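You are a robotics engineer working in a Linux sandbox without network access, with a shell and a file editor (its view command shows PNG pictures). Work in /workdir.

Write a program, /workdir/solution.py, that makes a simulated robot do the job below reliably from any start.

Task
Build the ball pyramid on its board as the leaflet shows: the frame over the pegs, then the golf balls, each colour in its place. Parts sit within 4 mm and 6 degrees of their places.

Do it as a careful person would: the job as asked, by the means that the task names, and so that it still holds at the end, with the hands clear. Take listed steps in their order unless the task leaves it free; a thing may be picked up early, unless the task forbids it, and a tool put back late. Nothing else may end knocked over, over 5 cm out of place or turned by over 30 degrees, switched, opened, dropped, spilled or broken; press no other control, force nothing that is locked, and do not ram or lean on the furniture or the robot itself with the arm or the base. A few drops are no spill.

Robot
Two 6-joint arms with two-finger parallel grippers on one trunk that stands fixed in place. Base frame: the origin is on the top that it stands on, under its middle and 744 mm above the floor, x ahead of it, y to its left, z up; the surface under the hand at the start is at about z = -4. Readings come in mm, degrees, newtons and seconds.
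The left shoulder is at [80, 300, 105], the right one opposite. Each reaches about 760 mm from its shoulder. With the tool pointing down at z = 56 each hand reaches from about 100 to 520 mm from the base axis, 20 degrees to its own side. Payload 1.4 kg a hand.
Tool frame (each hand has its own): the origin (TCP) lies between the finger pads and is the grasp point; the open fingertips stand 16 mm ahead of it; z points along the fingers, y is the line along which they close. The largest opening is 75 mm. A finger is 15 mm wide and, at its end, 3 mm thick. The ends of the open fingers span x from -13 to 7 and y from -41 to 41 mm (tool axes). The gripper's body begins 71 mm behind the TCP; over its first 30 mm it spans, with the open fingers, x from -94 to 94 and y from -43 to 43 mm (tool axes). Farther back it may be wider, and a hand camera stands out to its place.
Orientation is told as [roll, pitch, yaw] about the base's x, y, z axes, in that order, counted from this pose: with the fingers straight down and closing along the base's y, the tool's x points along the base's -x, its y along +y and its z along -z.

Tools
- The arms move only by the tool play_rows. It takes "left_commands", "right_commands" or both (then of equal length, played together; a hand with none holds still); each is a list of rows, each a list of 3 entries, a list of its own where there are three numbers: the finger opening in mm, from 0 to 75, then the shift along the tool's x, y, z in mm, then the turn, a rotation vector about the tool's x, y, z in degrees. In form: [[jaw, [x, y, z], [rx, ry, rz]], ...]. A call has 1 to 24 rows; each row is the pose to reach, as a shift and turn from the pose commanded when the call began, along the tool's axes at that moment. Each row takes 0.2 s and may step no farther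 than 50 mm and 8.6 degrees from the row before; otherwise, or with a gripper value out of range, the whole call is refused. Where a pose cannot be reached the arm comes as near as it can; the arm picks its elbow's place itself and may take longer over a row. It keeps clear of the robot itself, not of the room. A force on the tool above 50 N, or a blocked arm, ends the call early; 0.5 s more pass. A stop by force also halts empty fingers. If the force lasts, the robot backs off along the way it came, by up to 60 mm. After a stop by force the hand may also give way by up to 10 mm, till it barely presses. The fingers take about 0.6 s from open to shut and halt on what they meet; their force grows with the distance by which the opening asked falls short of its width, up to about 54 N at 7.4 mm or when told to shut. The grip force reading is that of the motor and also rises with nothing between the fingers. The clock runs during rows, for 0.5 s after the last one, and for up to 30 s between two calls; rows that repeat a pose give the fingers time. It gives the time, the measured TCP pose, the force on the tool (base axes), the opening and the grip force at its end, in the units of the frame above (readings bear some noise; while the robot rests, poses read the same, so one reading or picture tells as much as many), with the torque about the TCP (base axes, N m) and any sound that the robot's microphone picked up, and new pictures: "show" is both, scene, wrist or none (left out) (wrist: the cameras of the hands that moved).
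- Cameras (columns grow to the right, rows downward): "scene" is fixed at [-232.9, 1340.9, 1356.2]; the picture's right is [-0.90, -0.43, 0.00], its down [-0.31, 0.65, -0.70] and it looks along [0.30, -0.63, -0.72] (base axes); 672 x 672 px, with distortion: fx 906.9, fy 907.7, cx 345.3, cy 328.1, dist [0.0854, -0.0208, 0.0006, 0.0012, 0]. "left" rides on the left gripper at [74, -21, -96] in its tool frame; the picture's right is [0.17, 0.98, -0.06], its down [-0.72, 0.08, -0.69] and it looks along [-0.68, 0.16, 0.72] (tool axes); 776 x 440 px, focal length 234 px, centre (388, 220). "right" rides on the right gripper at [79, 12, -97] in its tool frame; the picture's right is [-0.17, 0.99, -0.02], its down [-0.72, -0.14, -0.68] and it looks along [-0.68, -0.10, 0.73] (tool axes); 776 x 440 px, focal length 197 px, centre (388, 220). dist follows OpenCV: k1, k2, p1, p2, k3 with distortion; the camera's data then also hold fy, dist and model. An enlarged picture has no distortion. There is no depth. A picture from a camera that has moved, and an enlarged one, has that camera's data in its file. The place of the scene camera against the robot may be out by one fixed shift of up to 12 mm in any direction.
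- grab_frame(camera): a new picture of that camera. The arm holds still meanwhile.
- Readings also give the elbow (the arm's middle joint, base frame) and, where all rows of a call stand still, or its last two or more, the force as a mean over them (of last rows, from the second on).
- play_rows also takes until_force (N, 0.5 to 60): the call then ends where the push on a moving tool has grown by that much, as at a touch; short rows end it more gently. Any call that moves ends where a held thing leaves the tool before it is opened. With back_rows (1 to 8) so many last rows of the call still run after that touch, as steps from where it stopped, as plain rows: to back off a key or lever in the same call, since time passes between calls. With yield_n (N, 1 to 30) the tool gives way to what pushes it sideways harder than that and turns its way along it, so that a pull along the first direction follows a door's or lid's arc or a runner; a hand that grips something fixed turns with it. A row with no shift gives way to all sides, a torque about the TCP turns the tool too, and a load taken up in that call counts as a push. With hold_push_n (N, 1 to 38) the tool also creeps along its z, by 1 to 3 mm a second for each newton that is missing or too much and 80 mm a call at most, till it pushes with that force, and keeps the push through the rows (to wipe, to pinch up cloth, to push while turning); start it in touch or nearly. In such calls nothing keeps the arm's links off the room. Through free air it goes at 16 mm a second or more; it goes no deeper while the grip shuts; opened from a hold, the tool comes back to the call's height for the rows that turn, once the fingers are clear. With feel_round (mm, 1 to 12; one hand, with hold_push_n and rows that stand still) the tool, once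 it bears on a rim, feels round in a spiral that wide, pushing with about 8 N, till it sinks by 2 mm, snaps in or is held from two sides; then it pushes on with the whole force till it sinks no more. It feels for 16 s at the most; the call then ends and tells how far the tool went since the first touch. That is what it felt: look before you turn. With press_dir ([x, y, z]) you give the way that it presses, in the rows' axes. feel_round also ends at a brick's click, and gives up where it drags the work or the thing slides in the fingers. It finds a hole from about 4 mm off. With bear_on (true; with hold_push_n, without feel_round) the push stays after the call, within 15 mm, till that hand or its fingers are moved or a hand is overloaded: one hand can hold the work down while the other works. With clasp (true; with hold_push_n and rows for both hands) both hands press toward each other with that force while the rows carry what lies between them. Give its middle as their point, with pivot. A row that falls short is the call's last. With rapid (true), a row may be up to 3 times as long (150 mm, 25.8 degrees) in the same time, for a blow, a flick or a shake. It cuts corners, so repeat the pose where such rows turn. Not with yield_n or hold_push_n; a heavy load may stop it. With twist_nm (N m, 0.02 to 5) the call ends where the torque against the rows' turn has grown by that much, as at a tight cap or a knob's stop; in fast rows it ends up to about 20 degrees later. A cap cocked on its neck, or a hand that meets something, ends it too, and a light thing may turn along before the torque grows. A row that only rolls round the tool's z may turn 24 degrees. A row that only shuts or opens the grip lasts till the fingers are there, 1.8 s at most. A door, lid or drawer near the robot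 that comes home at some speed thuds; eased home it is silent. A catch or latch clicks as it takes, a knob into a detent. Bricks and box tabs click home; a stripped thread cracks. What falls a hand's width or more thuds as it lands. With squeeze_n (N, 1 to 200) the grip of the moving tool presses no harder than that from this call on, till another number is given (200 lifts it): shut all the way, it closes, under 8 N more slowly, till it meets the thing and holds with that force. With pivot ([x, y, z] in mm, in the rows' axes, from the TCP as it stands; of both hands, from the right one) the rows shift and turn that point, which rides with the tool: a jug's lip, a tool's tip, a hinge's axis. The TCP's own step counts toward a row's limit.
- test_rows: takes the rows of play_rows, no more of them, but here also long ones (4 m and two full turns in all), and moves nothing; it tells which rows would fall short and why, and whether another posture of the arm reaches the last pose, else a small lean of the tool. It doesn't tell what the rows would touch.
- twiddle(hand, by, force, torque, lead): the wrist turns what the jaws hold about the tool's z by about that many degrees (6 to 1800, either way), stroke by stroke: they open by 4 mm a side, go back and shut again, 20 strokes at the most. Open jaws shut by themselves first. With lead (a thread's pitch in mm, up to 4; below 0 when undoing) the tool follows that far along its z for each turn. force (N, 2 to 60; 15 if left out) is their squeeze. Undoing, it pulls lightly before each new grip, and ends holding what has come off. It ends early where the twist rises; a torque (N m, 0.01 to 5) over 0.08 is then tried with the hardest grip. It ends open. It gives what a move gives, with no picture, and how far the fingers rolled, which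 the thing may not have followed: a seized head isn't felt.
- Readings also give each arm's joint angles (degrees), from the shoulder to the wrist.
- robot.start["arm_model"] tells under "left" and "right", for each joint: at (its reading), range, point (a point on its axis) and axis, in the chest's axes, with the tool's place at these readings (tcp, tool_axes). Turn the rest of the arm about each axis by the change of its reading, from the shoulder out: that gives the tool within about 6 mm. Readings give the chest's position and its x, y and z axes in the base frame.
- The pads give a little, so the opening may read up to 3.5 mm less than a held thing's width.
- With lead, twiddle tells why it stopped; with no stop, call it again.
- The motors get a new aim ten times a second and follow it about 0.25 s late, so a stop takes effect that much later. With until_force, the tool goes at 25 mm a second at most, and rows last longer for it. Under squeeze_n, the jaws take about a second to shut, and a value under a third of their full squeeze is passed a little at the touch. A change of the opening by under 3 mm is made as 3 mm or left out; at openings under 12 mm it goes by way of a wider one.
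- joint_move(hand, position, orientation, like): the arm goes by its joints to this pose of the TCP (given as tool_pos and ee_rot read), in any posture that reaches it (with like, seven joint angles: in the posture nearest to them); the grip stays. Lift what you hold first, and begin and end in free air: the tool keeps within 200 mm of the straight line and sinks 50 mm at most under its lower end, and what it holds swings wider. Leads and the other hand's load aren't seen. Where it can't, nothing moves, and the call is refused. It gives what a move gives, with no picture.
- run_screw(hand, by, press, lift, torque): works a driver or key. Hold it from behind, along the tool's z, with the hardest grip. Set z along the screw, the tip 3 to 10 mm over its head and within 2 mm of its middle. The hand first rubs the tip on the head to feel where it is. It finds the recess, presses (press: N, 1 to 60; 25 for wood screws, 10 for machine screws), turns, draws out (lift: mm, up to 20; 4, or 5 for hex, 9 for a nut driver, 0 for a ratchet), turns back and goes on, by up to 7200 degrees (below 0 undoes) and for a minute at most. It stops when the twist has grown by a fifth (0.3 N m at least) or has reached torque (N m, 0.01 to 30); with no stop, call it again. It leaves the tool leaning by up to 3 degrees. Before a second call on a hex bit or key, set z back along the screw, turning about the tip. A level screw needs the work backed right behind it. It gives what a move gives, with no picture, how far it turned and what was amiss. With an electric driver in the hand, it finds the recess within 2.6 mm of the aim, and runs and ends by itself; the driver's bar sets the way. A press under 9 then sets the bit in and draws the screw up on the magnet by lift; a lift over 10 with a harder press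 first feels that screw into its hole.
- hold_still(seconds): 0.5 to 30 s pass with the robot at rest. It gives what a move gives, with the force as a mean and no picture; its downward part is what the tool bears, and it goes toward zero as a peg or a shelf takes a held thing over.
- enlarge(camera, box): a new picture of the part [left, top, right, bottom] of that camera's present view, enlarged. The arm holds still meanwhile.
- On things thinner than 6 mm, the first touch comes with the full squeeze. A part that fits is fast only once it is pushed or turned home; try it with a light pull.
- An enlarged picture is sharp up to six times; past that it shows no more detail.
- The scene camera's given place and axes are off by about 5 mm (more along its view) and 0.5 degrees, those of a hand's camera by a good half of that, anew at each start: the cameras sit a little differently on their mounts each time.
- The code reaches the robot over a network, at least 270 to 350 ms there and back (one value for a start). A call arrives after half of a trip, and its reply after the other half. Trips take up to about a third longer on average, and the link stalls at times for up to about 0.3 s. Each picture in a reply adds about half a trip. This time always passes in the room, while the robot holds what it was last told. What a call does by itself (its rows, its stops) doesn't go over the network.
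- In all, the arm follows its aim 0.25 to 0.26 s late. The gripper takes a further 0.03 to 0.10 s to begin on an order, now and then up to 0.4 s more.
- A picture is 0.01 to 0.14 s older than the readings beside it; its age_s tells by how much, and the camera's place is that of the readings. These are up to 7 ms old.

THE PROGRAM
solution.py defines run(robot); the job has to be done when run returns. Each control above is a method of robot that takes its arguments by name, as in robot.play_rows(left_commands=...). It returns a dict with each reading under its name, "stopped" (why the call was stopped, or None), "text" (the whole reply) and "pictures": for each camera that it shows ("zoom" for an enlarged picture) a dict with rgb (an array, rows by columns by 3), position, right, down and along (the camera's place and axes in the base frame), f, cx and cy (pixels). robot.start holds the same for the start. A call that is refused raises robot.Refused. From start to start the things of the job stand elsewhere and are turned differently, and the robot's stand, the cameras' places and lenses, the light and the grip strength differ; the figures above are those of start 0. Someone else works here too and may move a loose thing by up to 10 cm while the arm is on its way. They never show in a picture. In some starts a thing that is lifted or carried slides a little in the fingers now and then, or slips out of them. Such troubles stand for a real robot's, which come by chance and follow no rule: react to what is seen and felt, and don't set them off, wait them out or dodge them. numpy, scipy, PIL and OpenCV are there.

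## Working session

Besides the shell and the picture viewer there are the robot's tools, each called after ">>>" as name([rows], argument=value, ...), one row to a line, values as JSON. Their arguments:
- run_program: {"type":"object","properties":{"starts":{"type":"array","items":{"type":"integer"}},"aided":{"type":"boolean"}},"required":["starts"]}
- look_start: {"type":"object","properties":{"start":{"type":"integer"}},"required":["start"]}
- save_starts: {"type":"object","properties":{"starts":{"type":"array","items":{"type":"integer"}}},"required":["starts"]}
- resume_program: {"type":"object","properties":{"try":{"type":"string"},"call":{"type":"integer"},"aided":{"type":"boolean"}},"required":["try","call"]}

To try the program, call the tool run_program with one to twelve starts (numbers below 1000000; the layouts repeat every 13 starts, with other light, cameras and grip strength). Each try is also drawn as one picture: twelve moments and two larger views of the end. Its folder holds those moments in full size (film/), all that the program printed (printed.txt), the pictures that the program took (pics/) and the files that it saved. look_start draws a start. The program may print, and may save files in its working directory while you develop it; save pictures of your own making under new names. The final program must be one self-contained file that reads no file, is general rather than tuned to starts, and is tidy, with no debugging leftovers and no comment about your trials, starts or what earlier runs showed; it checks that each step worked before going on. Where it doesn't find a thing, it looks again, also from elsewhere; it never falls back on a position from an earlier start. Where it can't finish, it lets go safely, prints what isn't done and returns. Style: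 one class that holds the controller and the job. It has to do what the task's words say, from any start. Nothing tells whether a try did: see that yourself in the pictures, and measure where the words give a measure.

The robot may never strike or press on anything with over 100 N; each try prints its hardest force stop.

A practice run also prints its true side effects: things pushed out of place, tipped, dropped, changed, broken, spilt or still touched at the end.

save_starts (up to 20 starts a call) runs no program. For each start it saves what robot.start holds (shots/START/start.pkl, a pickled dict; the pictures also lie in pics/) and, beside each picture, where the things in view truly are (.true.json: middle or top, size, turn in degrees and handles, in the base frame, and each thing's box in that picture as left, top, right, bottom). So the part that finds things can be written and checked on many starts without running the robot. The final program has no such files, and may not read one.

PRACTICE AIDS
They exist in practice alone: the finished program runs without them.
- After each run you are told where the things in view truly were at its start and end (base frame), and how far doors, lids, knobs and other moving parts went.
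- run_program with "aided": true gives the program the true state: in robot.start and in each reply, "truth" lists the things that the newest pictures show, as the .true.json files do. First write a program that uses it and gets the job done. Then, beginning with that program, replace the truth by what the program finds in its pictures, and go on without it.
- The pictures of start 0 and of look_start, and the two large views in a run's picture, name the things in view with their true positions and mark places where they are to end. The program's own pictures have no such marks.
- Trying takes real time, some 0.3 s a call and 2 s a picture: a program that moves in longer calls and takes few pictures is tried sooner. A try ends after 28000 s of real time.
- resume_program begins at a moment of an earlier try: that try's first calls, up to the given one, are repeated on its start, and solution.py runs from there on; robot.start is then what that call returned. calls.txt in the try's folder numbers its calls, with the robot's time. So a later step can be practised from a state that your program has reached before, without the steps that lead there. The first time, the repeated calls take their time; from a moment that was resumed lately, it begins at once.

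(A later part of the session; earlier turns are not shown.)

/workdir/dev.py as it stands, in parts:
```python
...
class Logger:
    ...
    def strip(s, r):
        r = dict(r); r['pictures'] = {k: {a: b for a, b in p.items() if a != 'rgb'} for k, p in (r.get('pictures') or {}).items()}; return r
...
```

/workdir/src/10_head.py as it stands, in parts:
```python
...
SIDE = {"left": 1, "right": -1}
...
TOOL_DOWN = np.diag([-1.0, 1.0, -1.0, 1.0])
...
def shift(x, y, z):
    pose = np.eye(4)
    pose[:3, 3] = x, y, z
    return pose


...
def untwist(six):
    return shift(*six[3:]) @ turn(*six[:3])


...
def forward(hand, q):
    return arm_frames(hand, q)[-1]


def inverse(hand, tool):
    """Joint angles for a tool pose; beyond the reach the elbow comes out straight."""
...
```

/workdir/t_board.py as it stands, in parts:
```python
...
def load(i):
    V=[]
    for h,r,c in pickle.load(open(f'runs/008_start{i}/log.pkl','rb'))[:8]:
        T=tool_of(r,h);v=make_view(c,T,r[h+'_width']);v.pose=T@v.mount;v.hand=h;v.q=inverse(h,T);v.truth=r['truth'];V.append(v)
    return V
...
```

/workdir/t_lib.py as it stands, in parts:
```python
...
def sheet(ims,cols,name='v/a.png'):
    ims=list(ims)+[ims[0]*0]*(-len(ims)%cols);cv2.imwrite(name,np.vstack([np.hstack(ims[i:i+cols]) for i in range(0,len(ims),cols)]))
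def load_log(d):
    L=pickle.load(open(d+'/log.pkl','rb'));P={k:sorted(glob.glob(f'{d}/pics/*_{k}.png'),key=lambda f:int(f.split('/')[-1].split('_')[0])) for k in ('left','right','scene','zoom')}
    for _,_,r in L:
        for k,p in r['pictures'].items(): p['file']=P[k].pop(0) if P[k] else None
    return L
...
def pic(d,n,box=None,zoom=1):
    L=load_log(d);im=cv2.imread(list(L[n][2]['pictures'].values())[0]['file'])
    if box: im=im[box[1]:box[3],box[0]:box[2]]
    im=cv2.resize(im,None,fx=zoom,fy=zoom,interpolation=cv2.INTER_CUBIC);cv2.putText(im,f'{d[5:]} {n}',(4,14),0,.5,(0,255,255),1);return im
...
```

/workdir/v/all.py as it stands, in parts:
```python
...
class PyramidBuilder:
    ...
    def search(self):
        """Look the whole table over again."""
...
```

```bash
cd /workdir; ls runs/013_start50; cat runs/013_start50/printed.txt | tail -5; tail -5 runs/013_start50/notes.txt | cut -c1-200; tail -3 runs/013_start50/calls.txt | cut -c1-200; echo; grep -v "glide\|  board\|  rail" runs/013_start40/notes.txt | head -50 | cut -c1-210
```

```text
calls.txt
film
film.png
notes.txt
pics
printed.txt
solution.py
[141 391s]   board [ 0.02  0.08 -0.02 -2.19 -0.54 -0.14] sup 0.78 759
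[141 391s]   rail light par 1.03 170 [0.98 0.45 0.39 0.44 0.4  0.23 0.33 0.29 0.46] [ 0.9 -1.3 -0.7]
[141 391s]   rail light par 0.67 170 [0.45 0.36 0.28 0.21 0.2  0.31 0.25 0.15 0.22] [155.4  -1.1  -0.7]
[143 398s]   board [-0.03 -0.07  0.02  1.58  1.2   1.3 ] sup 0.93 728
[143 398s]   rail light par 1.02 167 [0.38 0.3  0.16 0.28 0.2  0.24 0.26 0.28 0.21] [154.2   0.5  -2. ]
141 391.1 s play_rows
142 396.9 s play_rows
143 397.9 s play_rows

[47 143s] STEP ('dark', 'left', array([ 108.11, -125.04,    3.81]), array([347.82, -36.94,  25.37]), 2.8)
[49 178s]   hover dark seen True [ 107.83 -125.35    3.65] moved [-0.28 -0.3  -0.16] sup 0.70 217 truth [ 1.2 -0.7  0.3]
[51 183s]   rise [-1.86  1.36 -1.51] sup 0.02 0.20 210
[52 185s]  PICK FAILED
[52 185s] STEP ('dark', 'right', array([ 107.83, -125.35,    3.65]), array([ 362.6 , -212.06,   25.37]), 6.2)
[55 198s]   hover dark seen False [ 107.83 -125.35    3.65] moved [0. 0. 0.] sup 0.70 217 truth [ 23.2 -53.7   0.3]
[55 198s]  PICK FAILED
[55 198s] STEP ('dark', 'left', array([ 130.96, -177.83,    4.18]), array([347.82, -36.94,  25.37]), 6.9)
[59 213s]   hover dark seen True [ 130.09 -178.08    3.7 ] moved [-0.87 -0.25 -0.48] sup 0.75 195 truth [ 0.9 -0.9  0.3]
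[61 218s]   rise [ 0.35 -0.44 -0.55] sup 0.56 0.76 210
[63 221s]   width 18.9 19.6 [-1.76  0.37 -2.06]
[66 228s]   load [0.01 0.22 0.76 1.71 0.81 1.13] [0.33 0.84 0.84] 104
[66 228s]   way 2.2 [-52.65  34.01  59.64  78.64   9.43  52.2 ] drop 4
[70 234s]   load [ 0.02  0.1  -0.16 -0.42 -0.15  0.18] [0.85 0.85 0.85] 104
[70 234s]   off [-0.66  0.87 25.38] [-0.62  0.49 25.39]
[71 236s]   engaged 12.9
[73 239s]   placed False truth [-10.8  -1.5  85.9]
[73 239s]  PLACE FAILED
[85 273s] STEP ('dark', 'right', array([285.97,  89.11,   3.64]), array([ 362.48, -213.07,   27.71]), 2.8)
[87 280s]   hover dark seen True [286.58  88.67   3.85] moved [ 0.61 -0.44  0.21] sup 0.95 217 truth [-0.6 -0.7  0.2]
[90 286s]   rise [ 1.99 -0.6   0.17] sup 0.90 0.92 210
[92 290s]   width 18.5 19.6 [0.72 1.21 2.27]
[95 296s]   load [-0.03 -0.11  0.13 -2.07 -0.05 -0.76] [0.23 0.88 0.88] 110
[95 296s]   way 1.0 [ 17.07   1.45 103.75  63.72  -3.77 -14.7 ] drop 2
[98 301s]   load [-0.02  0.33 -0.18 -0.09 -0.29 -0.44] [0.85 0.85 0.85] 110
[98 301s]   off [-1.06 -0.84 26.82] [-1.02 -1.43 25.6 ]
[99 303s]   engaged 6.1
[100 304s]   seat [ 0.17 -0.09  0.32  0.71 -0.2   0.29] F [-0.2, 1.3, 2.1]
[104 312s]   placed True truth [ 0.  -2.2 -1.4]
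[104 312s] STEP ('dark', 'right', array([187.34, -95.74,   4.15]), array([348.41, -36.65,  26.44]), 6.5)
[106 319s]   hover dark seen True [186.09 -99.04   4.37] moved [-1.25 -3.3   0.22] sup 0.86 171 truth [ 0.9 -2.  -0.4]
[108 323s]   rise [ 0.8  -0.62  0.04] sup 0.90 0.91 212
[111 328s]   width 18.9 19.6 [-1.43  0.64 -0.6 ]
[114 335s]   load [-0.01  2.38 -0.05  0.83 -1.2   0.83] [0.37 0.37 0.5 ] 97
[114 335s]   way 7.7 [ 42.94  24.88  75.23  78.33  -2.53 -40.63] drop 4
[117 340s]   placed False truth [ 0.9  8.  90.6]
[117 340s]  PLACE FAILED
[133 383s] SEARCH
[158 462s]  found lloooopwwwwwyyyy
[158 462s] STEP None
[158 462s] SEARCH
[182 538s]  found lloooopwwwwwyyyy
[182 538s] STEP None
[182 538s] SEARCH
[206 610s]  found lloooopwwwwwyyyy
[206 610s] STEP None
[206 610s] SEARCH
[230 685s]  found lloooopwwwwwyyyy
[230 685s] STEP None
[230 685s] SEARCH
```

View /workdir/runs/013_start40/film.png

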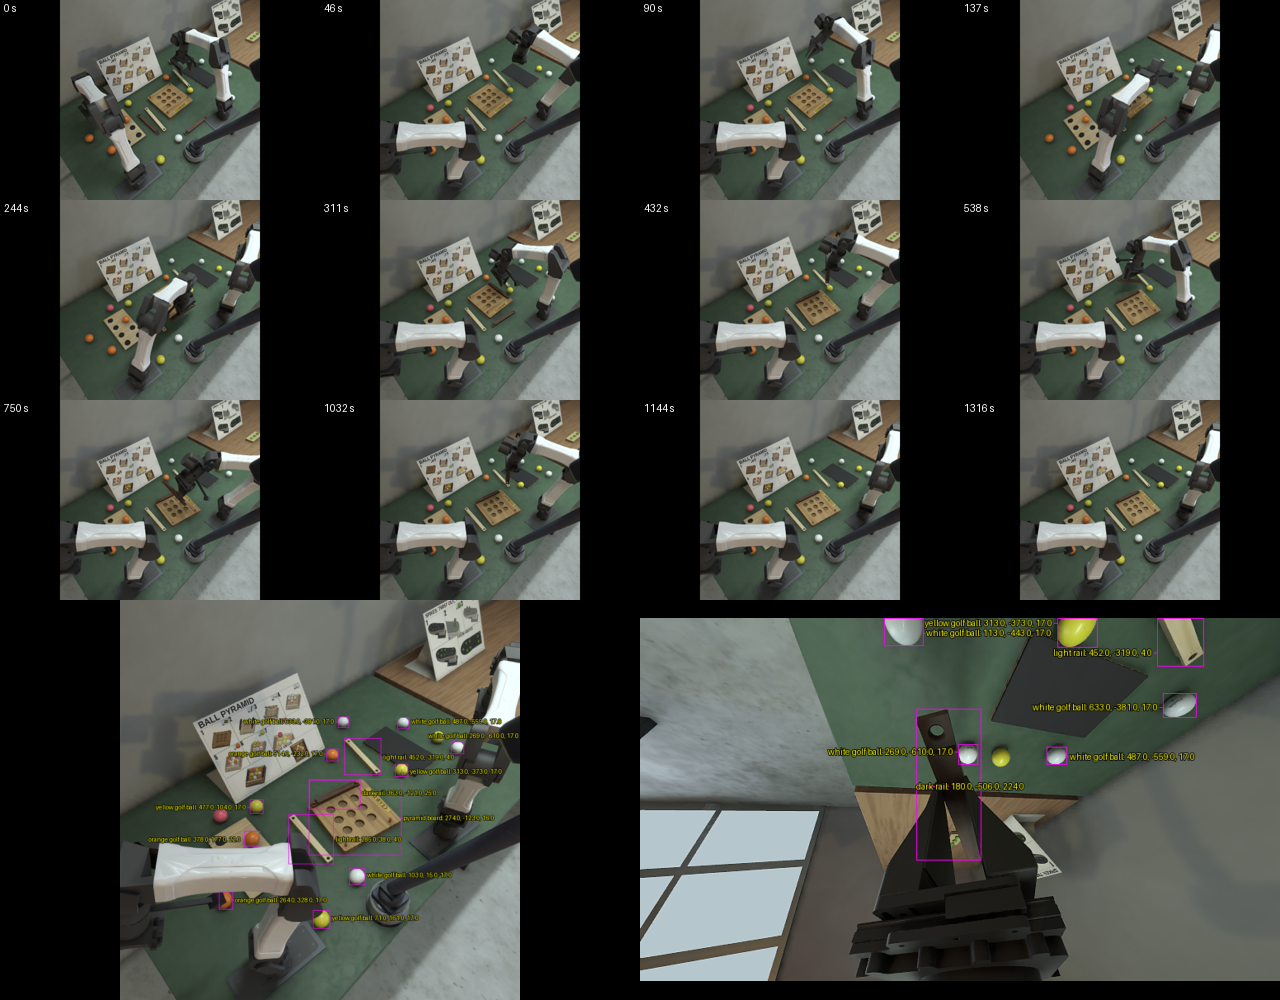

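```bash
cd /workdir && sed -n '/^\[11[1-9]/p;/^\[12[0-9]/p;/^\[13[0-3]/p' runs/013_start40/notes.txt | cut -c1-180; cat > t_mv.py <<'E'
"""Print what the truth says of things, call by call: t_mv.py dir name first last"""
from t_lib import *
L=load_log(sys.argv[1])
for n in range(int(sys.argv[3]),min(len(L),int(sys.argv[4])+1)):
    r=L[n][2];h='left' if 'left_commands' in L[n][1] else 'right'
    print(n,round(r['time']),h,np.round(r[h+'_tool_pos']),r[h+'_width'],np.round(r[h+'_force']),[(x['centre'],x['yaw']) for x in r.get('truth') or [] if sys.argv[2] in x['name']] if r['pictures'] else '',r.get('sound') or '')
E
python3 t_mv.py runs/013_start40 board 112 133; python3 -c "
from t_lib import *
L=load_log('runs/013_start40');print(L[120][2].keys())"
```

```text
[111 328s]   width 18.9 19.6 [-1.43  0.64 -0.6 ]
[114 335s]   load [-0.01  2.38 -0.05  0.83 -1.2   0.83] [0.37 0.37 0.5 ] 97
[114 335s]   board [ 0.   -0.05 -0.25  1.44  0.21 -0.  ] sup 0.94 469
[114 335s]   way 7.7 [ 42.94  24.88  75.23  78.33  -2.53 -40.63] drop 4
[115 337s]    glide [ 4.54  1.5  10.46] -0.21 F [-1.7, -0.1, 2.8]
[117 340s]   placed False truth [ 0.9  8.  90.6]
[117 340s]  PLACE FAILED
[120 349s]    glide [ 3.74 -1.23 11.66] -0.06 F [0.8, -3.3, 5.8]
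[125 363s]    glide [ 1.73  0.82 -0.48] 0.25 F [0.2, 1.0, 0.8]
[126 365s]    glide [ 9.71 -1.37  8.65] -0.02 F [-0.2, -0.5, 10.9]
[131 380s]   board [ 0.06  0.05  0.78 -1.32 -1.92 -1.03] sup 0.07 428
[133 383s]   board [ 0.06  0.05 -3.64  3.95  4.98 -1.12] sup 0.13 443
[133 383s] SEARCH
112 330 right [ 185. -144.   92.] 18.9 [-1. -1. -1.]  
113 334 right [307. -41. 120.] 18.9 [-1. -2. -2.]  
114 335 right [307. -41. 120.] 18.9 [-2. -2. -0.] [([345.0, -126.0, 16.0], -85.0)] 
115 337 right [312. -40.  79.] 18.9 [-2. -0.  3.]  
116 340 right [311. -36. 147.] 18.9 [ 1. -0. -5.]  
117 340 right [311. -35. 147.] 18.9 [-2. -1. -7.] [([340.0, -113.0, 71.0], -87.0)] 
118 345 right [ 193. -144.   94.] 18.5 [ 2.  1. -2.]  
119 346 right [ 193. -144.   93.] 18.5 [ 2.  0. -2.] [([276.0, -123.0, 23.0], -5.0)] 
120 349 right [ 193. -147.   56.] 18.5 [ 1. -3.  6.]  
121 351 right [ 193. -151.  131.] 18.5 [-1. -0. -2.]  
122 352 right [ 193. -151.  131.] 18.5 [ 1.  1. -1.] [([274.0, -123.0, 16.0], -5.0)] 
123 359 right [ 172. -260.   94.] 18.5 [ 2. -0.  1.]  
124 360 right [ 172. -260.   94.] 18.5 [ 2. -0.  1.] [([274.0, -123.0, 16.0], -5.0)] 
125 363 right [ 177. -261.   42.] 18.5 [0. 1. 1.]  
126 365 right [ 185. -263.   23.] 18.5 [-0. -0. 11.]  
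127 367 right [ 181. -262.   97.] 18.5 [ 0.  1. -0.]  
128 368 right [ 181. -262.   97.] 18.5 [-0.  0. -2.] [([274.0, -123.0, 16.0], -5.0)] 
129 375 right [ 311. -216.  145.] 18.5 [-2. -1. -1.]  
130 379 right [363. -21. 118.] 18.5 [-0.  1. -1.]  
131 380 right [363. -21. 118.] 18.5 [ 0. -0.  0.] [([274.0, -123.0, 16.0], -5.0)] 
132 382 right [ 340. -201.  173.] 18.5 [-1. -0. -1.]  
133 383 right [ 340. -201.  173.] 18.5 [ 0.  1. -1.] [([274.0, -123.0, 16.0], -5.0)] 
dict_keys(['stopped', 'text', 'time', 'left_tool_pos', 'left_ee_rot', 'left_force', 'left_torque', 'left_width', 'left_finger_force', 'left_joint angles', 'left_elbow', 'right_tool_pos', 'right_ee_rot', 'right_force', 'right_torque', 'right_width', 'right_finger_force', 'right_joint angles', 'right_elbow', "right joints allow a turn about the tool's z of", 'chest position', 'chest axes', 'truth', 'pictures'])
```

```bash
cd /workdir && python3 t_mv.py runs/013_start40 "dark" 106 119 | cut -c1-150; python3 -c "
from t_lib import *
d='runs/013_start40';sheet([pic(d,n) for n in (108,114,117,128)],2)
L=load_log(d);print([x for x in L[114][2]['truth'] if 'dark' in x['name']]);print(L[114][2]['right_ee_rot'],L[111][2]['right_ee_rot'],[L[n][2]['right_finger_force'] for n in range(109,118)])"
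```

```text
106 319 right [ 189. -138.   96.] 35.5 [ 1.  1. -0.] [([187.0, -101.0, 4.0], -91.0), ([363.0, -214.0, 25.0], 5.0)] 
107 322 right [ 185. -144.   47.] 35.5 [-0. -2.  1.]  
108 323 right [ 184. -144.   47.] 35.5 [-0.  0.  0.] [([187.0, -101.0, 4.0], -91.0), ([363.0, -214.0, 25.0], 5.0)] 
109 325 right [ 185. -141.   18.] 35.5 [0. 0. 1.]  
110 326 right [ 185. -143.   18.] 35.5 [ 0.  1. -1.]  
111 328 right [ 186. -143.   18.] 18.9 [-0.  2. -0.]  
112 330 right [ 185. -144.   92.] 18.9 [-1. -1. -1.]  
113 334 right [307. -41. 120.] 18.9 [-1. -2. -2.]  
114 335 right [307. -41. 120.] 18.9 [-2. -2. -0.] [([343.0, -36.0, 87.0], -175.0), ([363.0, -214.0, 25.0], 5.0)] 
115 337 right [312. -40.  79.] 18.9 [-2. -0.  3.]  
116 340 right [311. -36. 147.] 18.9 [ 1. -0. -5.]  
117 340 right [311. -35. 147.] 18.9 [-2. -1. -7.] [([350.0, -30.0, 117.0], -176.0), ([355.0, -202.0, 66.0], 3.0)] 
118 345 right [ 193. -144.   94.] 18.5 [ 2.  1. -2.]  
119 346 right [ 193. -144.   93.] 18.5 [ 2.  0. -2.] [([194.0, -102.0, 62.0], -92.0), ([365.0, -121.0, 28.0], 85.0)] 
[{'name': 'dark rail', 'centre': [343.0, -36.0, 87.0], 'size': [182.0, 20.0, 16.0], 'yaw': -175.0, 'tilt': 17, 'foot_top_z': [52.0, 121.0]}, {'name': 'dark rail', 'centre': [363.0, -214.0, 25.0], 'size': [182.0, 20.0, 16.0], 'yaw': 5.0, 'tilt': 0, 'foot_top_z': [18.0, 33.0]}]
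[-0.8, -0.7, 3.2] [-0.7, 0.8, 87.0] [0.1, 0.0, 54.8, 55.3, 55.1, 55.3, 55.2, 55.4, 55.0]
```

View /workdir/v/a.png

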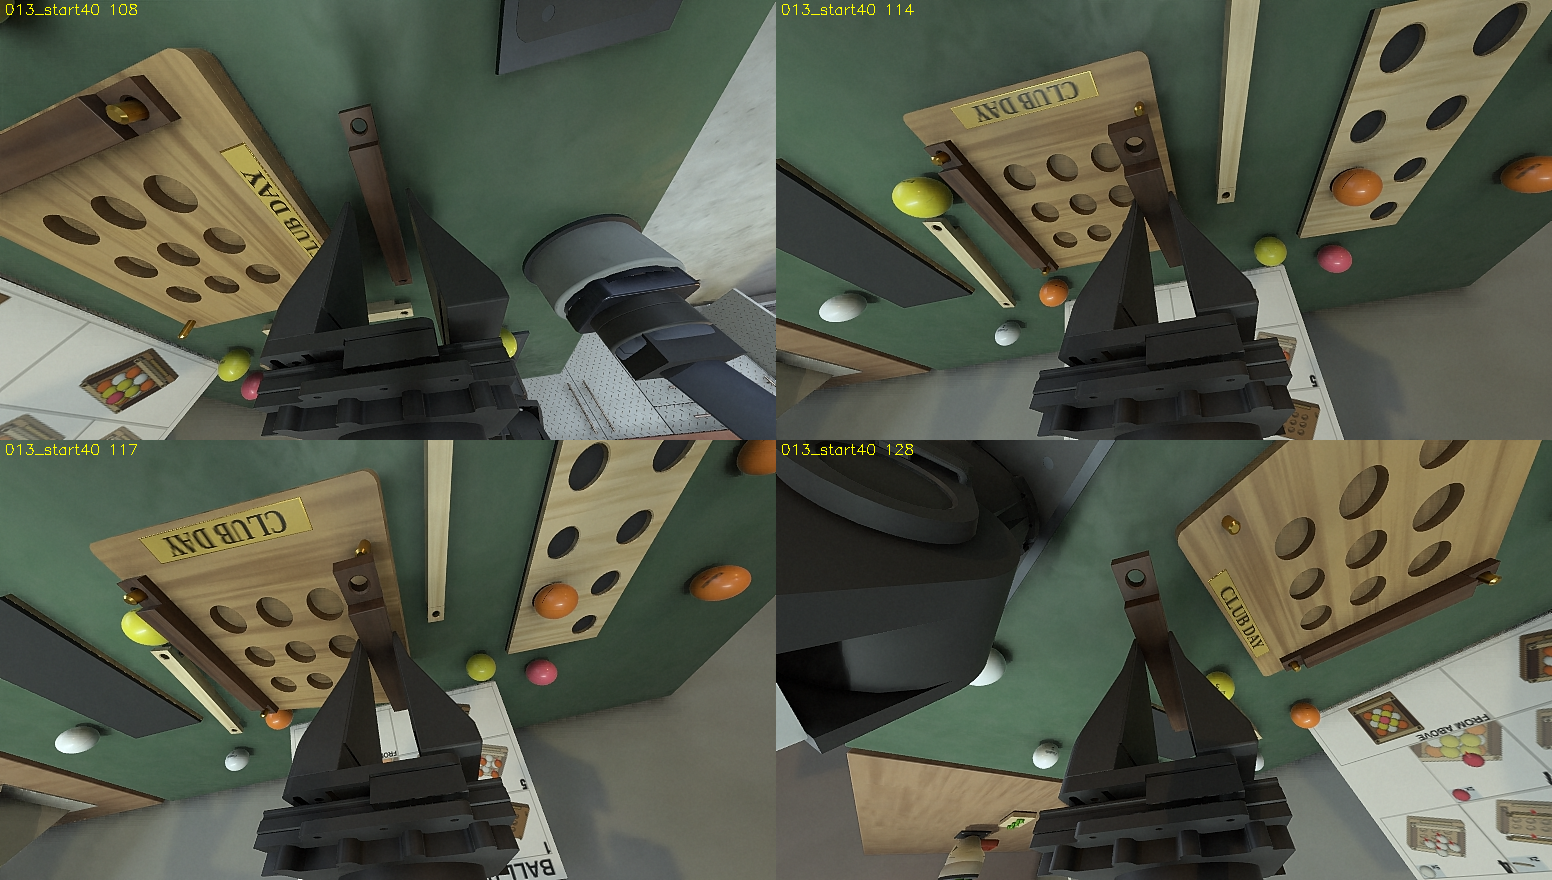

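```bash
cd /workdir && cat > t_x.py <<'E'
from t_lib import *
import re,os
for d in sorted(glob.glob('runs/01[13]_start*')):
    if not os.path.exists(d+'/log.pkl'): continue
    L=load_log(d);o=[];last=0
    for n,(nm,kw,r) in enumerate(L):
        if r['pictures']:
            for x in r.get('truth') or []:
                if 'rail' in x['name'] and x.get('tilt',0)>3 and x['centre'][2]<135 and n>last+12: o.append((n,x['name'][0],x['tilt'],x['centre'][2]));last=n
    B=[];cnt=0;kind=None
    for l in open(d+'/notes.txt'):
        m=re.search(r"STEP \('(\w+)",l)
        if m: kind=m.group(1)
        if ' load ' in l:
            v=np.array(re.findall(r'\[([^\]]*)\]',l)[1].split(),float);s=np.array(re.findall(r'\[([^\]]*)\]',l)[2].split(),float).max();cnt+=1
            if norm(v[3:])>4.8 or s<.7: B.append((l.split()[0][1:],kind[0],*v[3:].round().tolist(),s.item()))
        if 'LOST' in l: B.append(l.strip())
    print(d[5:],'tilts',o[:6],'\n    loads',cnt,B)
E
python3 t_x.py | cut -c1-420
```

```text
011_start26 tilts [] 
    loads 9 [('105', 'l', -0.0, -0.0, -0.0, 0.65)]
011_start27 tilts [] 
    loads 32 [('373', 'o', 1.0, -1.0, 6.0, 0.79)]
011_start28 tilts [] 
    loads 17 []
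011_start29 tilts [] 
    loads 24 []
011_start35 tilts [] 
    loads 42 [('62', 'd', -0.0, 1.0, -0.0, 0.69), ('290', 'o', 5.0, 0.0, -5.0, 0.86)]
011_start36 tilts [] 
    loads 12 []
013_start39 tilts [] 
    loads 40 [('81', 'd', -0.0, -0.0, 1.0, 0.68), ('84', 'd', -0.0, 0.0, 0.0, 0.69), ('113', 'l', -0.0, -1.0, 0.0, 0.68), '[126 352s]   LOST 0.0 [315.12  -0.81  88.23]', ('218', 'w', -0.0, 1.0, 3.0, 0.6), ('250', 'w', 0.0, -1.0, 1.0, 0.67), ('286', 'w', 1.0, 0.0, -2.0, 0.46), ('381', 'o', 0.0, 0.0, -6.0, 1.0)]
013_start40 tilts [(114, 'd', 17, 87.0), (131, 'd', 46, 71.0), (158, 'd', 42, 72.0), (182, 'd', 27, 93.0), (204, 'd', 8, 120.0), (230, 'd', 28, 118.0)] 
    loads 5 [('114', 'd', 1.0, -1.0, 1.0, 0.5)]
013_start41 tilts [] 
    loads 44 []
013_start43 tilts [] 
    loads 37 [('278', 'o', 0.0, 1.0, -0.0, 0.68)]
013_start44 tilts [(104, 'l', 102, 18.0), (120, 'l', 102, 18.0), (133, 'l', 102, 18.0), (146, 'l', 102, 18.0), (159, 'l', 102, 18.0), (172, 'l', 180, 4.0)] 
    loads 14 ['[102 298s]   LOST 0.0 [293.24 160.89 101.23]', ('172', 'l', 0.0, 1.0, -1.0, 0.69), ('201', 'l', 1.0, -0.0, -0.0, 0.69), ('274', 'l', 4.0, 1.0, -1.0, 0.59), ('276', 'l', -8.0, 0.0, 2.0, 0.56), ('280', 'l', 2.0, -1.0, 0.0, 0.58), ('282', 'l', -1.0, 0.0, 1.0, 0.62), ('286', 'l', -0.0, 0.0, 0.0, 0.58), '[517 1523s]   LOST 0.0 [ 155.17 -455.51  231.91]']
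013_start45 tilts [] 
    loads 40 [('118', 'l', 0.0, 1.0, -1.0, 0.55), ('161', 'w', 1.0, 0.0, -0.0, 0.63)]
013_start46 tilts [] 
    loads 36 [('225', 'w', -2.0, 1.0, 1.0, 0.69)]
013_start47 tilts [] 
    loads 37 [('101', 'l', 2.0, -0.0, 0.0, 0.66), ('104', 'l', -0.0, 0.0, 0.0, 0.67), ('119', 'l', 2.0, 0.0, 0.0, 0.67), ('142', 'w', 1.0, 1.0, 5.0, 1.0)]
013_start51 tilts [] 
    loads 37 [('104', 'l', 2.0, 0.0, 0.0, 0.68)]
```

```bash
cd /workdir && grep -v "glide\|  board\|  rail" runs/013_start44/notes.txt | sed -n '28,75p' | cut -c1-170; for d in runs/013_start*; do echo $d $(grep -c "PICK FAILED" $d/notes.txt) $(grep -c "PLACE FAILED" $d/notes.txt) $(grep -c SEARCH $d/notes.txt) $(grep -c STOPPED $d/notes.txt) $(grep -c JUDGED $d/notes.txt) $(grep -c "NO ROUTE" $d/notes.txt) $(grep -c STEP $d/notes.txt); done
```

```text
left_tool_pos: [295.4, 163.4, 103.6]
left_ee_rot: [-2.0, 1.5, -49.3]
left_force: [0.4, -1.3, -1.5]
left_torque: [-0.01, -0.03, 0.02]
left_width: 0.0
left_finger_force: 41.9
left_joint angles: [32.0, 11.1, 0.0, 97.5, 73.3, 88.6, -17.3]
left_elbow: [119.8, 262.0, 364.0]
right_tool_pos: [15
[102 298s]  PLACE FAILED
[102 298s]   LOST 0.0 [293.24 160.89 101.23]
[106 312s] STEP ('light', 'left', array([301.87, 110.39,   4.46]), array([352.36, 283.68,  27.15]), 1.8)
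[108 317s]   hover light seen False [301.87 110.39   4.46] moved [0. 0. 0.] sup 0.89 148 truth [ 0.1 -0.4 -0.5]
[108 317s]  PICK FAILED
[108 317s] STEP None
[108 317s] SEARCH
[131 382s]  found looooopwwwyyyy
[131 382s] STEP ('light', 'left', array([301.95, 109.75,   4.87]), array([352.25, 283.38,  26.89]), 6.0)
[133 394s]   hover light seen False [301.95 109.75   4.87] moved [0. 0. 0.] sup 0.82 168 truth [ 0.1  0.2 -0.9]
[133 394s]  PICK FAILED
[133 394s] STEP None
[133 394s] SEARCH
[157 470s]  found loooooopwwwwwyyyyy
[157 470s] STEP ('light', 'left', array([302.69, 111.56,   5.1 ]), array([351.91, 283.21,  27.27]), 7.3)
[159 484s]   hover light seen True [301.08 110.55   4.97] moved [-1.61 -1.01 -0.13] sup 0.74 197 truth [ 0.9 -0.5 -1. ]
[161 488s]   rise [ 1.24  0.94 -0.83] sup 0.60 0.66 210
[163 493s]  PICK FAILED
[163 493s] STEP ('light', 'left', array([301.08, 110.55,   4.97]), array([184.82, 316.62,  27.17]), 9.0)
[165 497s]   hover light seen True [300.18 110.47   5.04] moved [-0.9  -0.08  0.07] sup 1.00 163 truth [-0.2 -1.5 -1. ]
[167 501s]   rise [ 0.28 -0.17 -0.26] sup 0.81 0.92 157
[169 505s]   width 19.6 20.6 [-1.27  0.17 -0.08]
[172 512s]   load [ 0.02 -0.64 -0.15  0.04  0.52 -0.78] [0.69 0.69 0.69] 81
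[172 512s]   way 1.3 [ 30.54 -22.38 123.96  80.81  -1.06  44.13] drop 2
[176 519s]   load [ 0.04  0.25 -0.01  1.27 -0.67 -0.32] [0.71 0.71 0.71] 83
[176 519s]   off [-0.59  0.47 26.18] [-0.81  0.5  23.92]
[177 521s]   engaged 13.9
[179 524s]   placed False truth [ 0.2  1.7 88.4]
[179 524s]  PLACE FAILED
[190 552s] STEP ('light', 'left', array([276.75,  54.08,   5.25]), array([352.24, 284.89,  27.25]), 1.9)
[192 558s]   hover light seen False [276.75  54.08   5.25] moved [0. 0. 0.] sup 0.92 118 truth [ 6.3 -3.1 -1.3]
[192 558s]  PICK FAILED
[192 558s] STEP ('light', 'left', array([168.35, 479.68,   5.67]), array([352.24, 284.89,  27.25]), 1.8)
[194 565s]   hover light seen True [167.86 480.19   5.95] moved [-0.49  0.5   0.28] sup 0.90 211 truth [ 0.1 -1.2 -2. ]
[196 569s]   rise [ 0.31 -0.04 -0.12] sup 0.83 0.93 210
[198 573s]   width 19.6 20.6 [-0.83  0.25 -0.61]
[201 580s]   load [ 0.03 -0.23 -0.51  0.55 -0.47 -0.32] [0.66 0.69 0.69] 98
[201 580s]   way 1.2 [-0.48  6.76 98.98 76.2  -1.29 75.1 ] drop 2
[205 586s]   load [ 0.02  0.05  0.12  0.22  0.37 -0.08] [0.89 0.89 0.89] 98
runs/013_start39 5 2 1 2 0 0 26
runs/013_start40 2 2 12 0 0 0 16
runs/013_start41 1 4 0 0 0 1 23
runs/013_start43 0 0 0 0 0 0 18
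runs/013_start44 4 3 13 2 0 0 23
runs/013_start45 0 1 0 0 0 0 19
runs/013_start46 1 0 0 0 0 0 19
runs/013_start47 0 0 0 0 0 0 18
runs/013_start50 2 0 1 0 0 0 6
runs/013_start51 4 0 1 0 0 0 23
```

```bash
cd /workdir && cat > n.sh <<'E'
#!/bin/sh
# n.sh run_dir first last : notes between two calls, without the routine lines
awk -v a=$2 -v b=$3 '/^\[[0-9]+ [0-9]+s\]/{n=substr($1,2)+0; if(n>=a&&n<=b)print}' runs/$1/notes.txt | grep -v "${4:-glide\|  board\|  rail}" | sed 's/array(//g;s/np.float64//g;s/  */ /g' | cut -c1-170
E
chmod +x n.sh; ./n.sh 013_start44 90 102; ./n.sh 013_start44 258 300; python3 -c "
from t_lib import *
d='runs/013_start44';sheet([pic(d,n) for n in (104,108,159,274)],2)
L=load_log(d)
for n in (100,101,102): print(n,[l for l in L[n][2]['text'].split('\n') if not l.startswith(('left_','right_','chest','time'))])"
```

```text
[92 277s] STEP ('light', 'left', [253.38, 48.01, 5.07]), [351.45, 283.8 , 27.12]), 1.8)
[94 283s] hover light seen True [252.36 46.91 4.58] moved [-1.02 -1.1 -0.5 ] sup 0.92 175 truth [ 0.6 0.1 -0.6]
[96 287s] rise [ 0.41 -0.1 -0.45] sup 0.72 0.92 210
[100 294s] width 19.7 20.6 [ 0.39 0.69 -0.74]
[102 298s] STOPPED stopped in row 7 (left hand): the held thing left the tool; the commanded pose is now the measured one time: 298.2
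[102 298s] PLACE FAILED
[102 298s] LOST 0.0 [293.24 160.89 101.23]
[262 752s] found looooopwwwwyyyyy
[262 752s] STEP ('light', 'right', [282.8 , 51.55, 4.72]), [186.28, 317.9 , 28.07]), 6.4)
[265 770s] hover light seen True [277.11 53.06 5.19] moved [-5.69 1.5 0.46] sup 0.54 205 truth [ 5.9 -2.1 -1.2]
[268 776s] rise [1.38 0.01 0.53] sup 0.49 0.76 210
[271 781s] width 19.7 20.6 [ 0.36 0.41 -0.26]
[274 789s] load [-0.01 0.8 0.11 4.06 1.36 -1.2 ] [0.42 0.44 0.59] 104
[274 789s] way 1.2 [79.14 42.74 54.04 40.94 1.61 -1.3 ] drop 2
[276 792s] load [-0.02 1.95 -0.42 -7.64 0.38 2.05] [0.55 0.56 0.56] 104
[276 792s] off [-2.75 -7.55 34.6 ] [-2.26 -7.76 28.44]
[280 798s] load [ 0.01 -0.87 -0.64 2.14 -1.38 0.22] [0.58 0.58 0.56] 90
[280 798s] off [-3.05 3.25 22.65] [-2.89 3.2 25.08]
[282 801s] load [-0. 0.32 -0.28 -1.43 0.18 0.79] [0.62 0.61 0.62] 91
[282 801s] off [-1.66 -1.57 27.94] [-0.21 -1.87 27.56]
[286 807s] load [-0. -0.2 -0.16 -0.4 0.02 0.49] [0.58 0.56 0.56] 90
[286 807s] off [-0.36 -0.38 24.87] [ 0.16 -0.48 24.66]
[287 809s] engaged 22.7
[289 812s] placed False truth [ -6.2 -17.4 79.2]
[289 812s] PLACE FAILED
[296 839s] STEP None
[296 839s] SEARCH
100 ["left joints allow a turn about the tool's z of: [170.0, -80.0]"]
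101 ["left joints allow a turn about the tool's z of: [170.0, -80.0]"]
102 ["left joints allow a turn about the tool's z of: [100.0, -140.0]", 'stopped in row 7 (left hand): the held thing left the tool; the commanded pose is now the measured one']
```

View /workdir/v/a.png

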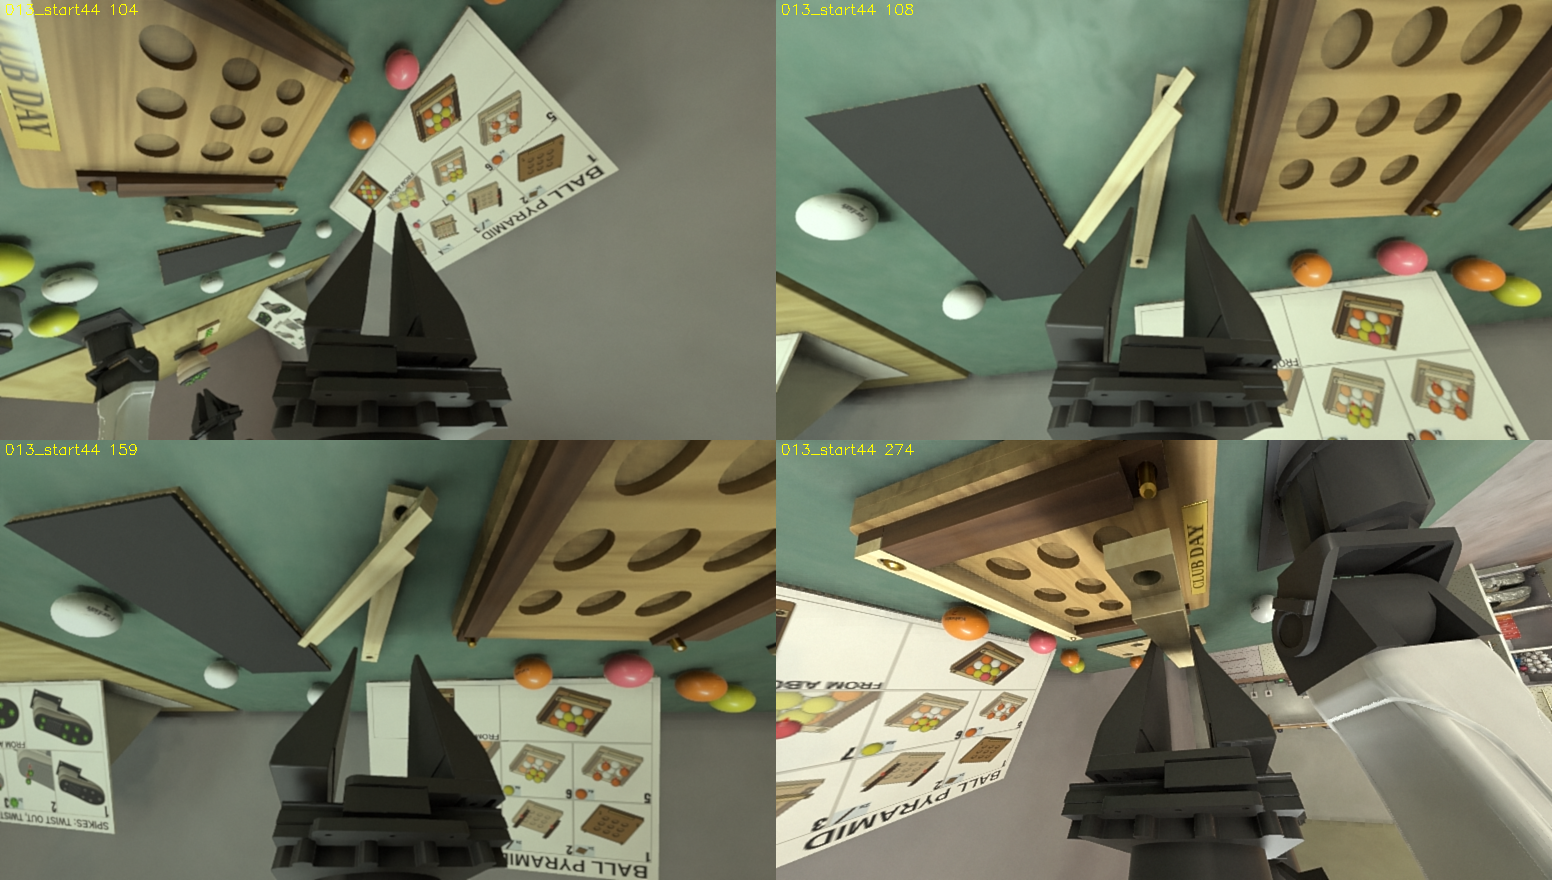

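```bash
cd /workdir && cat > t_x.py <<'E'
from t_lib import *
import os
D=[]
for d in sorted(glob.glob('runs/013_start*')):
    if not os.path.exists(d+'/log.pkl'): continue
    L=load_log(d)
    def Q(r,h):
        t=shift(*r[h+'_tool_pos']);t[:3,:3]=Rotation.from_euler('xyz',r[h+'_ee_rot'],True).as_matrix();return inverse(h,t@TOOL_DOWN)
    q={h:Q(L[0][2],h) for h in SIDE};A={h:forward(h,q[h]) for h in SIDE};ok=dict.fromkeys(SIDE,True)
    for n,(name,kw,r) in enumerate(L[1:],1):
        h='left' if 'left_commands' in kw else 'right';rows=kw[h+'_commands'];row=rows[-1]
        if r['stopped'] or 'out of reach' in r['text']: ok[h]=False
        if not ok[h]: continue
        a0=inverse(h,A[h]);R=[inverse(h,A[h]@untwist(np.r_[x[2],x[1]])) for x in rows];A[h]=A[h]@untwist(np.r_[row[2],row[1]]);q1=Q(r,h)
        if norm(row[1])>.05: D.append(dict(d=d[-2:],h=h,n=n,a0=a0,a1=R[-1],v=R[-1]-([a0]+R)[-2],q0=q[h],q1=q1,len=norm(row[1]),z=r[h+'_tool_pos'][2],rows=len(rows)))
        q[h]=q1
pickle.dump(D,open('v/fric.pkl','wb'))
G=[x for x in D if x['len']<90]
for j in range(6):
    print('joint',j)
    X=np.array([(x['a1'][j]-x['q0'][j],x['q1'][j]-x['q0'][j],x['a1'][j]-x['q1'][j],x['a0'][j]-x['q0'][j]) for x in G]);M={k:np.median([x['a1'][j]-x['q1'][j] for x in D if (x['d'],x['h'])==k and x['v'][j]>0.05])/2+np.median([x['a1'][j]-x['q1'][j] for x in D if (x['d'],x['h'])==k and x['v'][j]<-0.05])/2 for k in {(x['d'],x['h']) for x in D}}
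    m=np.array([M[x['d'],x['h']] for x in G]);X[:,[0,2,3]]-=m[:,None];s=np.sign(X[:,0])
    print('  ',*['|%.1f-%.1f: n%d mv %.2f lag %.2f~%.2f'%(lo,hi,k.sum(),np.median((s*X[:,1])[k]),np.median((s*X[:,2])[k]),np.std((s*X[:,2])[k])) for lo,hi in ((0,.3),(.3,.6),(.6,1),(1,2),(2,5),(5,50)) for k in [(abs(X[:,0])>lo)&(abs(X[:,0])<=hi)] if k.sum()>3])
    print('   per arm',np.array([np.median([(x['a1'][j]-x['q1'][j]-M[k])*np.sign(x['v'][j]) for x in D if (x['d'],x['h'])==k and abs(x['v'][j])>.05]) for k in sorted(M)]),'bias sd %.2f'%np.std(list(M.values())))
E
python3 t_x.py 2>&1 | grep -v Warn
```

```text
joint 0
   |0.0-0.3: n572 mv 0.08 lag 0.05~0.13 |0.3-0.6: n262 mv 0.29 lag 0.15~0.14 |0.6-1.0: n148 mv 0.59 lag 0.17~0.19 |1.0-2.0: n62 mv 1.04 lag 0.13~0.21 |2.0-5.0: n40 mv 2.65 lag 0.17~0.19 |5.0-50.0: n59 mv 14.45 lag 0.20~0.18
   per arm [0.21 0.34 0.19 0.21 0.17 0.21 0.21 0.19 0.26 0.22 0.17 0.17 0.19 0.17 0.2  0.18 0.16 0.14] bias sd 0.09
joint 1
   |0.0-0.3: n133 mv 0.03 lag 0.07~0.20 |0.3-0.6: n112 mv 0.26 lag 0.16~0.23 |0.6-1.0: n118 mv 0.49 lag 0.31~0.24 |1.0-2.0: n236 mv 1.14 lag 0.26~0.24 |2.0-5.0: n385 mv 2.78 lag 0.31~0.25 |5.0-50.0: n159 mv 6.57 lag 0.36~0.25
   per arm [0.31 0.37 0.23 0.21 0.3  0.44 0.24 0.28 0.27 0.26 0.26 0.27 0.29 0.22 0.4  0.29 0.27 0.3 ] bias sd 0.05
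joint 2
   |0.0-0.3: n80 mv 0.06 lag 0.09~0.20 |0.3-0.6: n66 mv 0.33 lag 0.15~0.23 |0.6-1.0: n69 mv 0.58 lag 0.19~0.26 |1.0-2.0: n71 mv 1.13 lag 0.13~0.36 |2.0-5.0: n188 mv 3.88 lag 0.22~0.39 |5.0-50.0: n668 mv 9.76 lag 0.31~0.30
   per arm [0.18 0.36 0.17 0.24 0.31 0.28 0.22 0.3  0.34 0.22 0.32 0.29 0.22 0.16 0.15 0.29 0.29 0.23] bias sd 0.08
joint 3
   |0.0-0.3: n77 mv 0.07 lag 0.04~0.21 |0.3-0.6: n60 mv 0.28 lag 0.16~0.20 |0.6-1.0: n76 mv 0.54 lag 0.25~0.21 |1.0-2.0: n62 mv 1.05 lag 0.35~0.34 |2.0-5.0: n53 mv 3.45 lag 0.21~0.36 |5.0-50.0: n815 mv 10.60 lag 0.26~0.27
   per arm [0.17 0.25 0.26 0.17 0.28 0.23 0.29 0.28 0.32 0.31 0.14 0.22 0.23 0.28 0.12 0.27 0.24 0.29] bias sd 0.07
joint 4
   |0.0-0.3: n789 mv 0.02 lag 0.09~0.13 |0.3-0.6: n226 mv 0.19 lag 0.23~0.16 |0.6-1.0: n59 mv 0.42 lag 0.29~0.20 |1.0-2.0: n13 mv 1.17 lag 0.21~0.17 |2.0-5.0: n11 mv 3.03 lag 0.23~0.15 |5.0-50.0: n41 mv 22.90 lag 0.28~0.17
   per arm [0.3  0.16 0.15 0.27 0.24 0.23 0.23 0.22 0.27 0.24 0.25 0.22 0.25 0.25 0.21 0.19 0.21 0.26] bias sd 0.05
joint 5
   |0.0-0.3: n602 mv 0.06 lag 0.06~0.14 |0.3-0.6: n254 mv 0.25 lag 0.18~0.18 |0.6-1.0: n126 mv 0.50 lag 0.25~0.23 |1.0-2.0: n60 mv 1.19 lag 0.19~0.23 |2.0-5.0: n25 mv 3.15 lag 0.11~0.25 |5.0-50.0: n22 mv 10.66 lag 0.20~0.22
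   per arm [0.26 0.16 0.36 0.31 0.23 0.2  0.15 0.21 0.28 0.17 0.33 0.15 0.21 0.23 0.29 0.19 0.21 0.28] bias sd 0.08
```

```bash
cd /workdir && cat > t_x.py <<'E'
from t_lib import *
D=pickle.load(open('v/fric.pkl','rb'))
def cart(G,P):
    E=np.array([(forward(x['h'],x['q1'])-forward(x['h'],x['a1']-p))[:3,3] for x,p in zip(G,P)]);return 'xy %s z %s'%(np.percentile(norm(E[:,:2],axis=1),[50,90,99]),np.percentile(abs(E[:,2]),[50,90,99]))
for name,lo,hi in (('corr',0,12),('down',12,40),('app',40,60)):
    G=[x for x in D if lo<x['len']<hi];l0=np.array([x['a0']-x['q0'] for x in G]);l1=np.array([x['a1']-x['q1'] for x in G]);dl=np.array([x['a1']-x['a0'] for x in G]);e=dl+l0;v=np.array([x['v'] for x in G])
    print(name,len(G),'rows',np.median([x['rows'] for x in G]),'\n  now ',cart(G,l0),'\n  zero',cart(G,0*l0))
    for fn,F in (('sign',lambda j:np.c_[np.tanh(e[:,j]/.5)]),('sign+l0',lambda j:np.c_[np.tanh(e[:,j]/.5),l0[:,j]]),('+lin',lambda j:np.c_[np.tanh(e[:,j]/.5),l0[:,j],dl[:,j],np.ones(len(G))])):
        P=np.zeros_like(l0);C=[]
        for j in range(6):
            c=np.linalg.lstsq(F(j),l1[:,j],rcond=None)[0];P[:,j]=F(j)@c;C.append(c)
        print('  ',fn,cart(G,P),*np.array(C).T)
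E
python3 t_x.py 2>&1 | grep -v Warn
```

```text
corr 279 rows 3.0 
  now  xy [0.96 2.82 4.92] z [1.2  3.08 6.79] 
  zero xy [1.63 3.16 4.89] z [1.2  3.31 8.5 ]
   sign xy [1.02 2.31 4.02] z [0.74 2.31 7.1 ] [0.26 0.35 0.22 0.37 0.38 0.25]
   sign+l0 xy [0.93 2.15 4.03] z [0.78 2.27 6.96] [0.21 0.31 0.17 0.22 0.39 0.22] [ 0.32  0.1   0.14  0.32 -0.01  0.11]
   +lin xy [0.77 1.75 4.27] z [0.55 1.78 7.08] [0.24 0.3  0.24 0.16 0.52 0.25] [ 0.28  0.13  0.14  0.36 -0.21  0.09] [-0.04  0.02  0.03  0.05 -0.24 -0.02] [ 0.01 -0.01 -0.14 -0.   -0.01 -0.01]
down 273 rows 5.0 
  now  xy [0.89 2.11 5.35] z [1.04 3.18 9.18] 
  zero xy [1.02 2.12 5.23] z [2.16 4.34 9.38]
   sign xy [0.79 1.69 4.52] z [0.67 1.73 7.63] [0.29 0.35 0.2  0.34 0.33 0.3 ]
   sign+l0 xy [0.72 1.48 4.74] z [0.59 1.83 7.8 ] [0.18 0.25 0.19 0.27 0.28 0.23] [0.41 0.38 0.22 0.28 0.15 0.23]
   +lin xy [0.71 1.49 4.72] z [0.59 1.83 7.79] [0.18 0.26 0.11 0.12 0.27 0.26] [0.42 0.38 0.22 0.26 0.18 0.19] [-0.   -0.01  0.    0.01  0.   -0.  ] [-0.01  0.    0.07 -0.11  0.   -0.  ]
app 288 rows 6.0 
  now  xy [1.57 2.95 4.42] z [1.91 3.85 6.49] 
  zero xy [1.07 2.5  4.21] z [2.02 4.12 5.63]
   sign xy [0.8  1.81 3.25] z [0.63 1.6  3.08] [0.17 0.3  0.21 0.33 0.3  0.2 ]
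   sign+l0 xy [0.85 1.6  2.77] z [0.58 1.56 2.8 ] [0.12 0.27 0.22 0.31 0.25 0.16] [0.26 0.19 0.21 0.24 0.2  0.16]
   +lin xy [0.82 1.64 2.92] z [0.54 1.4  2.99] [0.1  0.14 0.13 0.07 0.22 0.14] [0.28 0.21 0.22 0.24 0.28 0.19] [0.   0.01 0.01 0.01 0.   0.  ] [ 0.01  0.13  0.02 -0.15  0.    0.  ]
```

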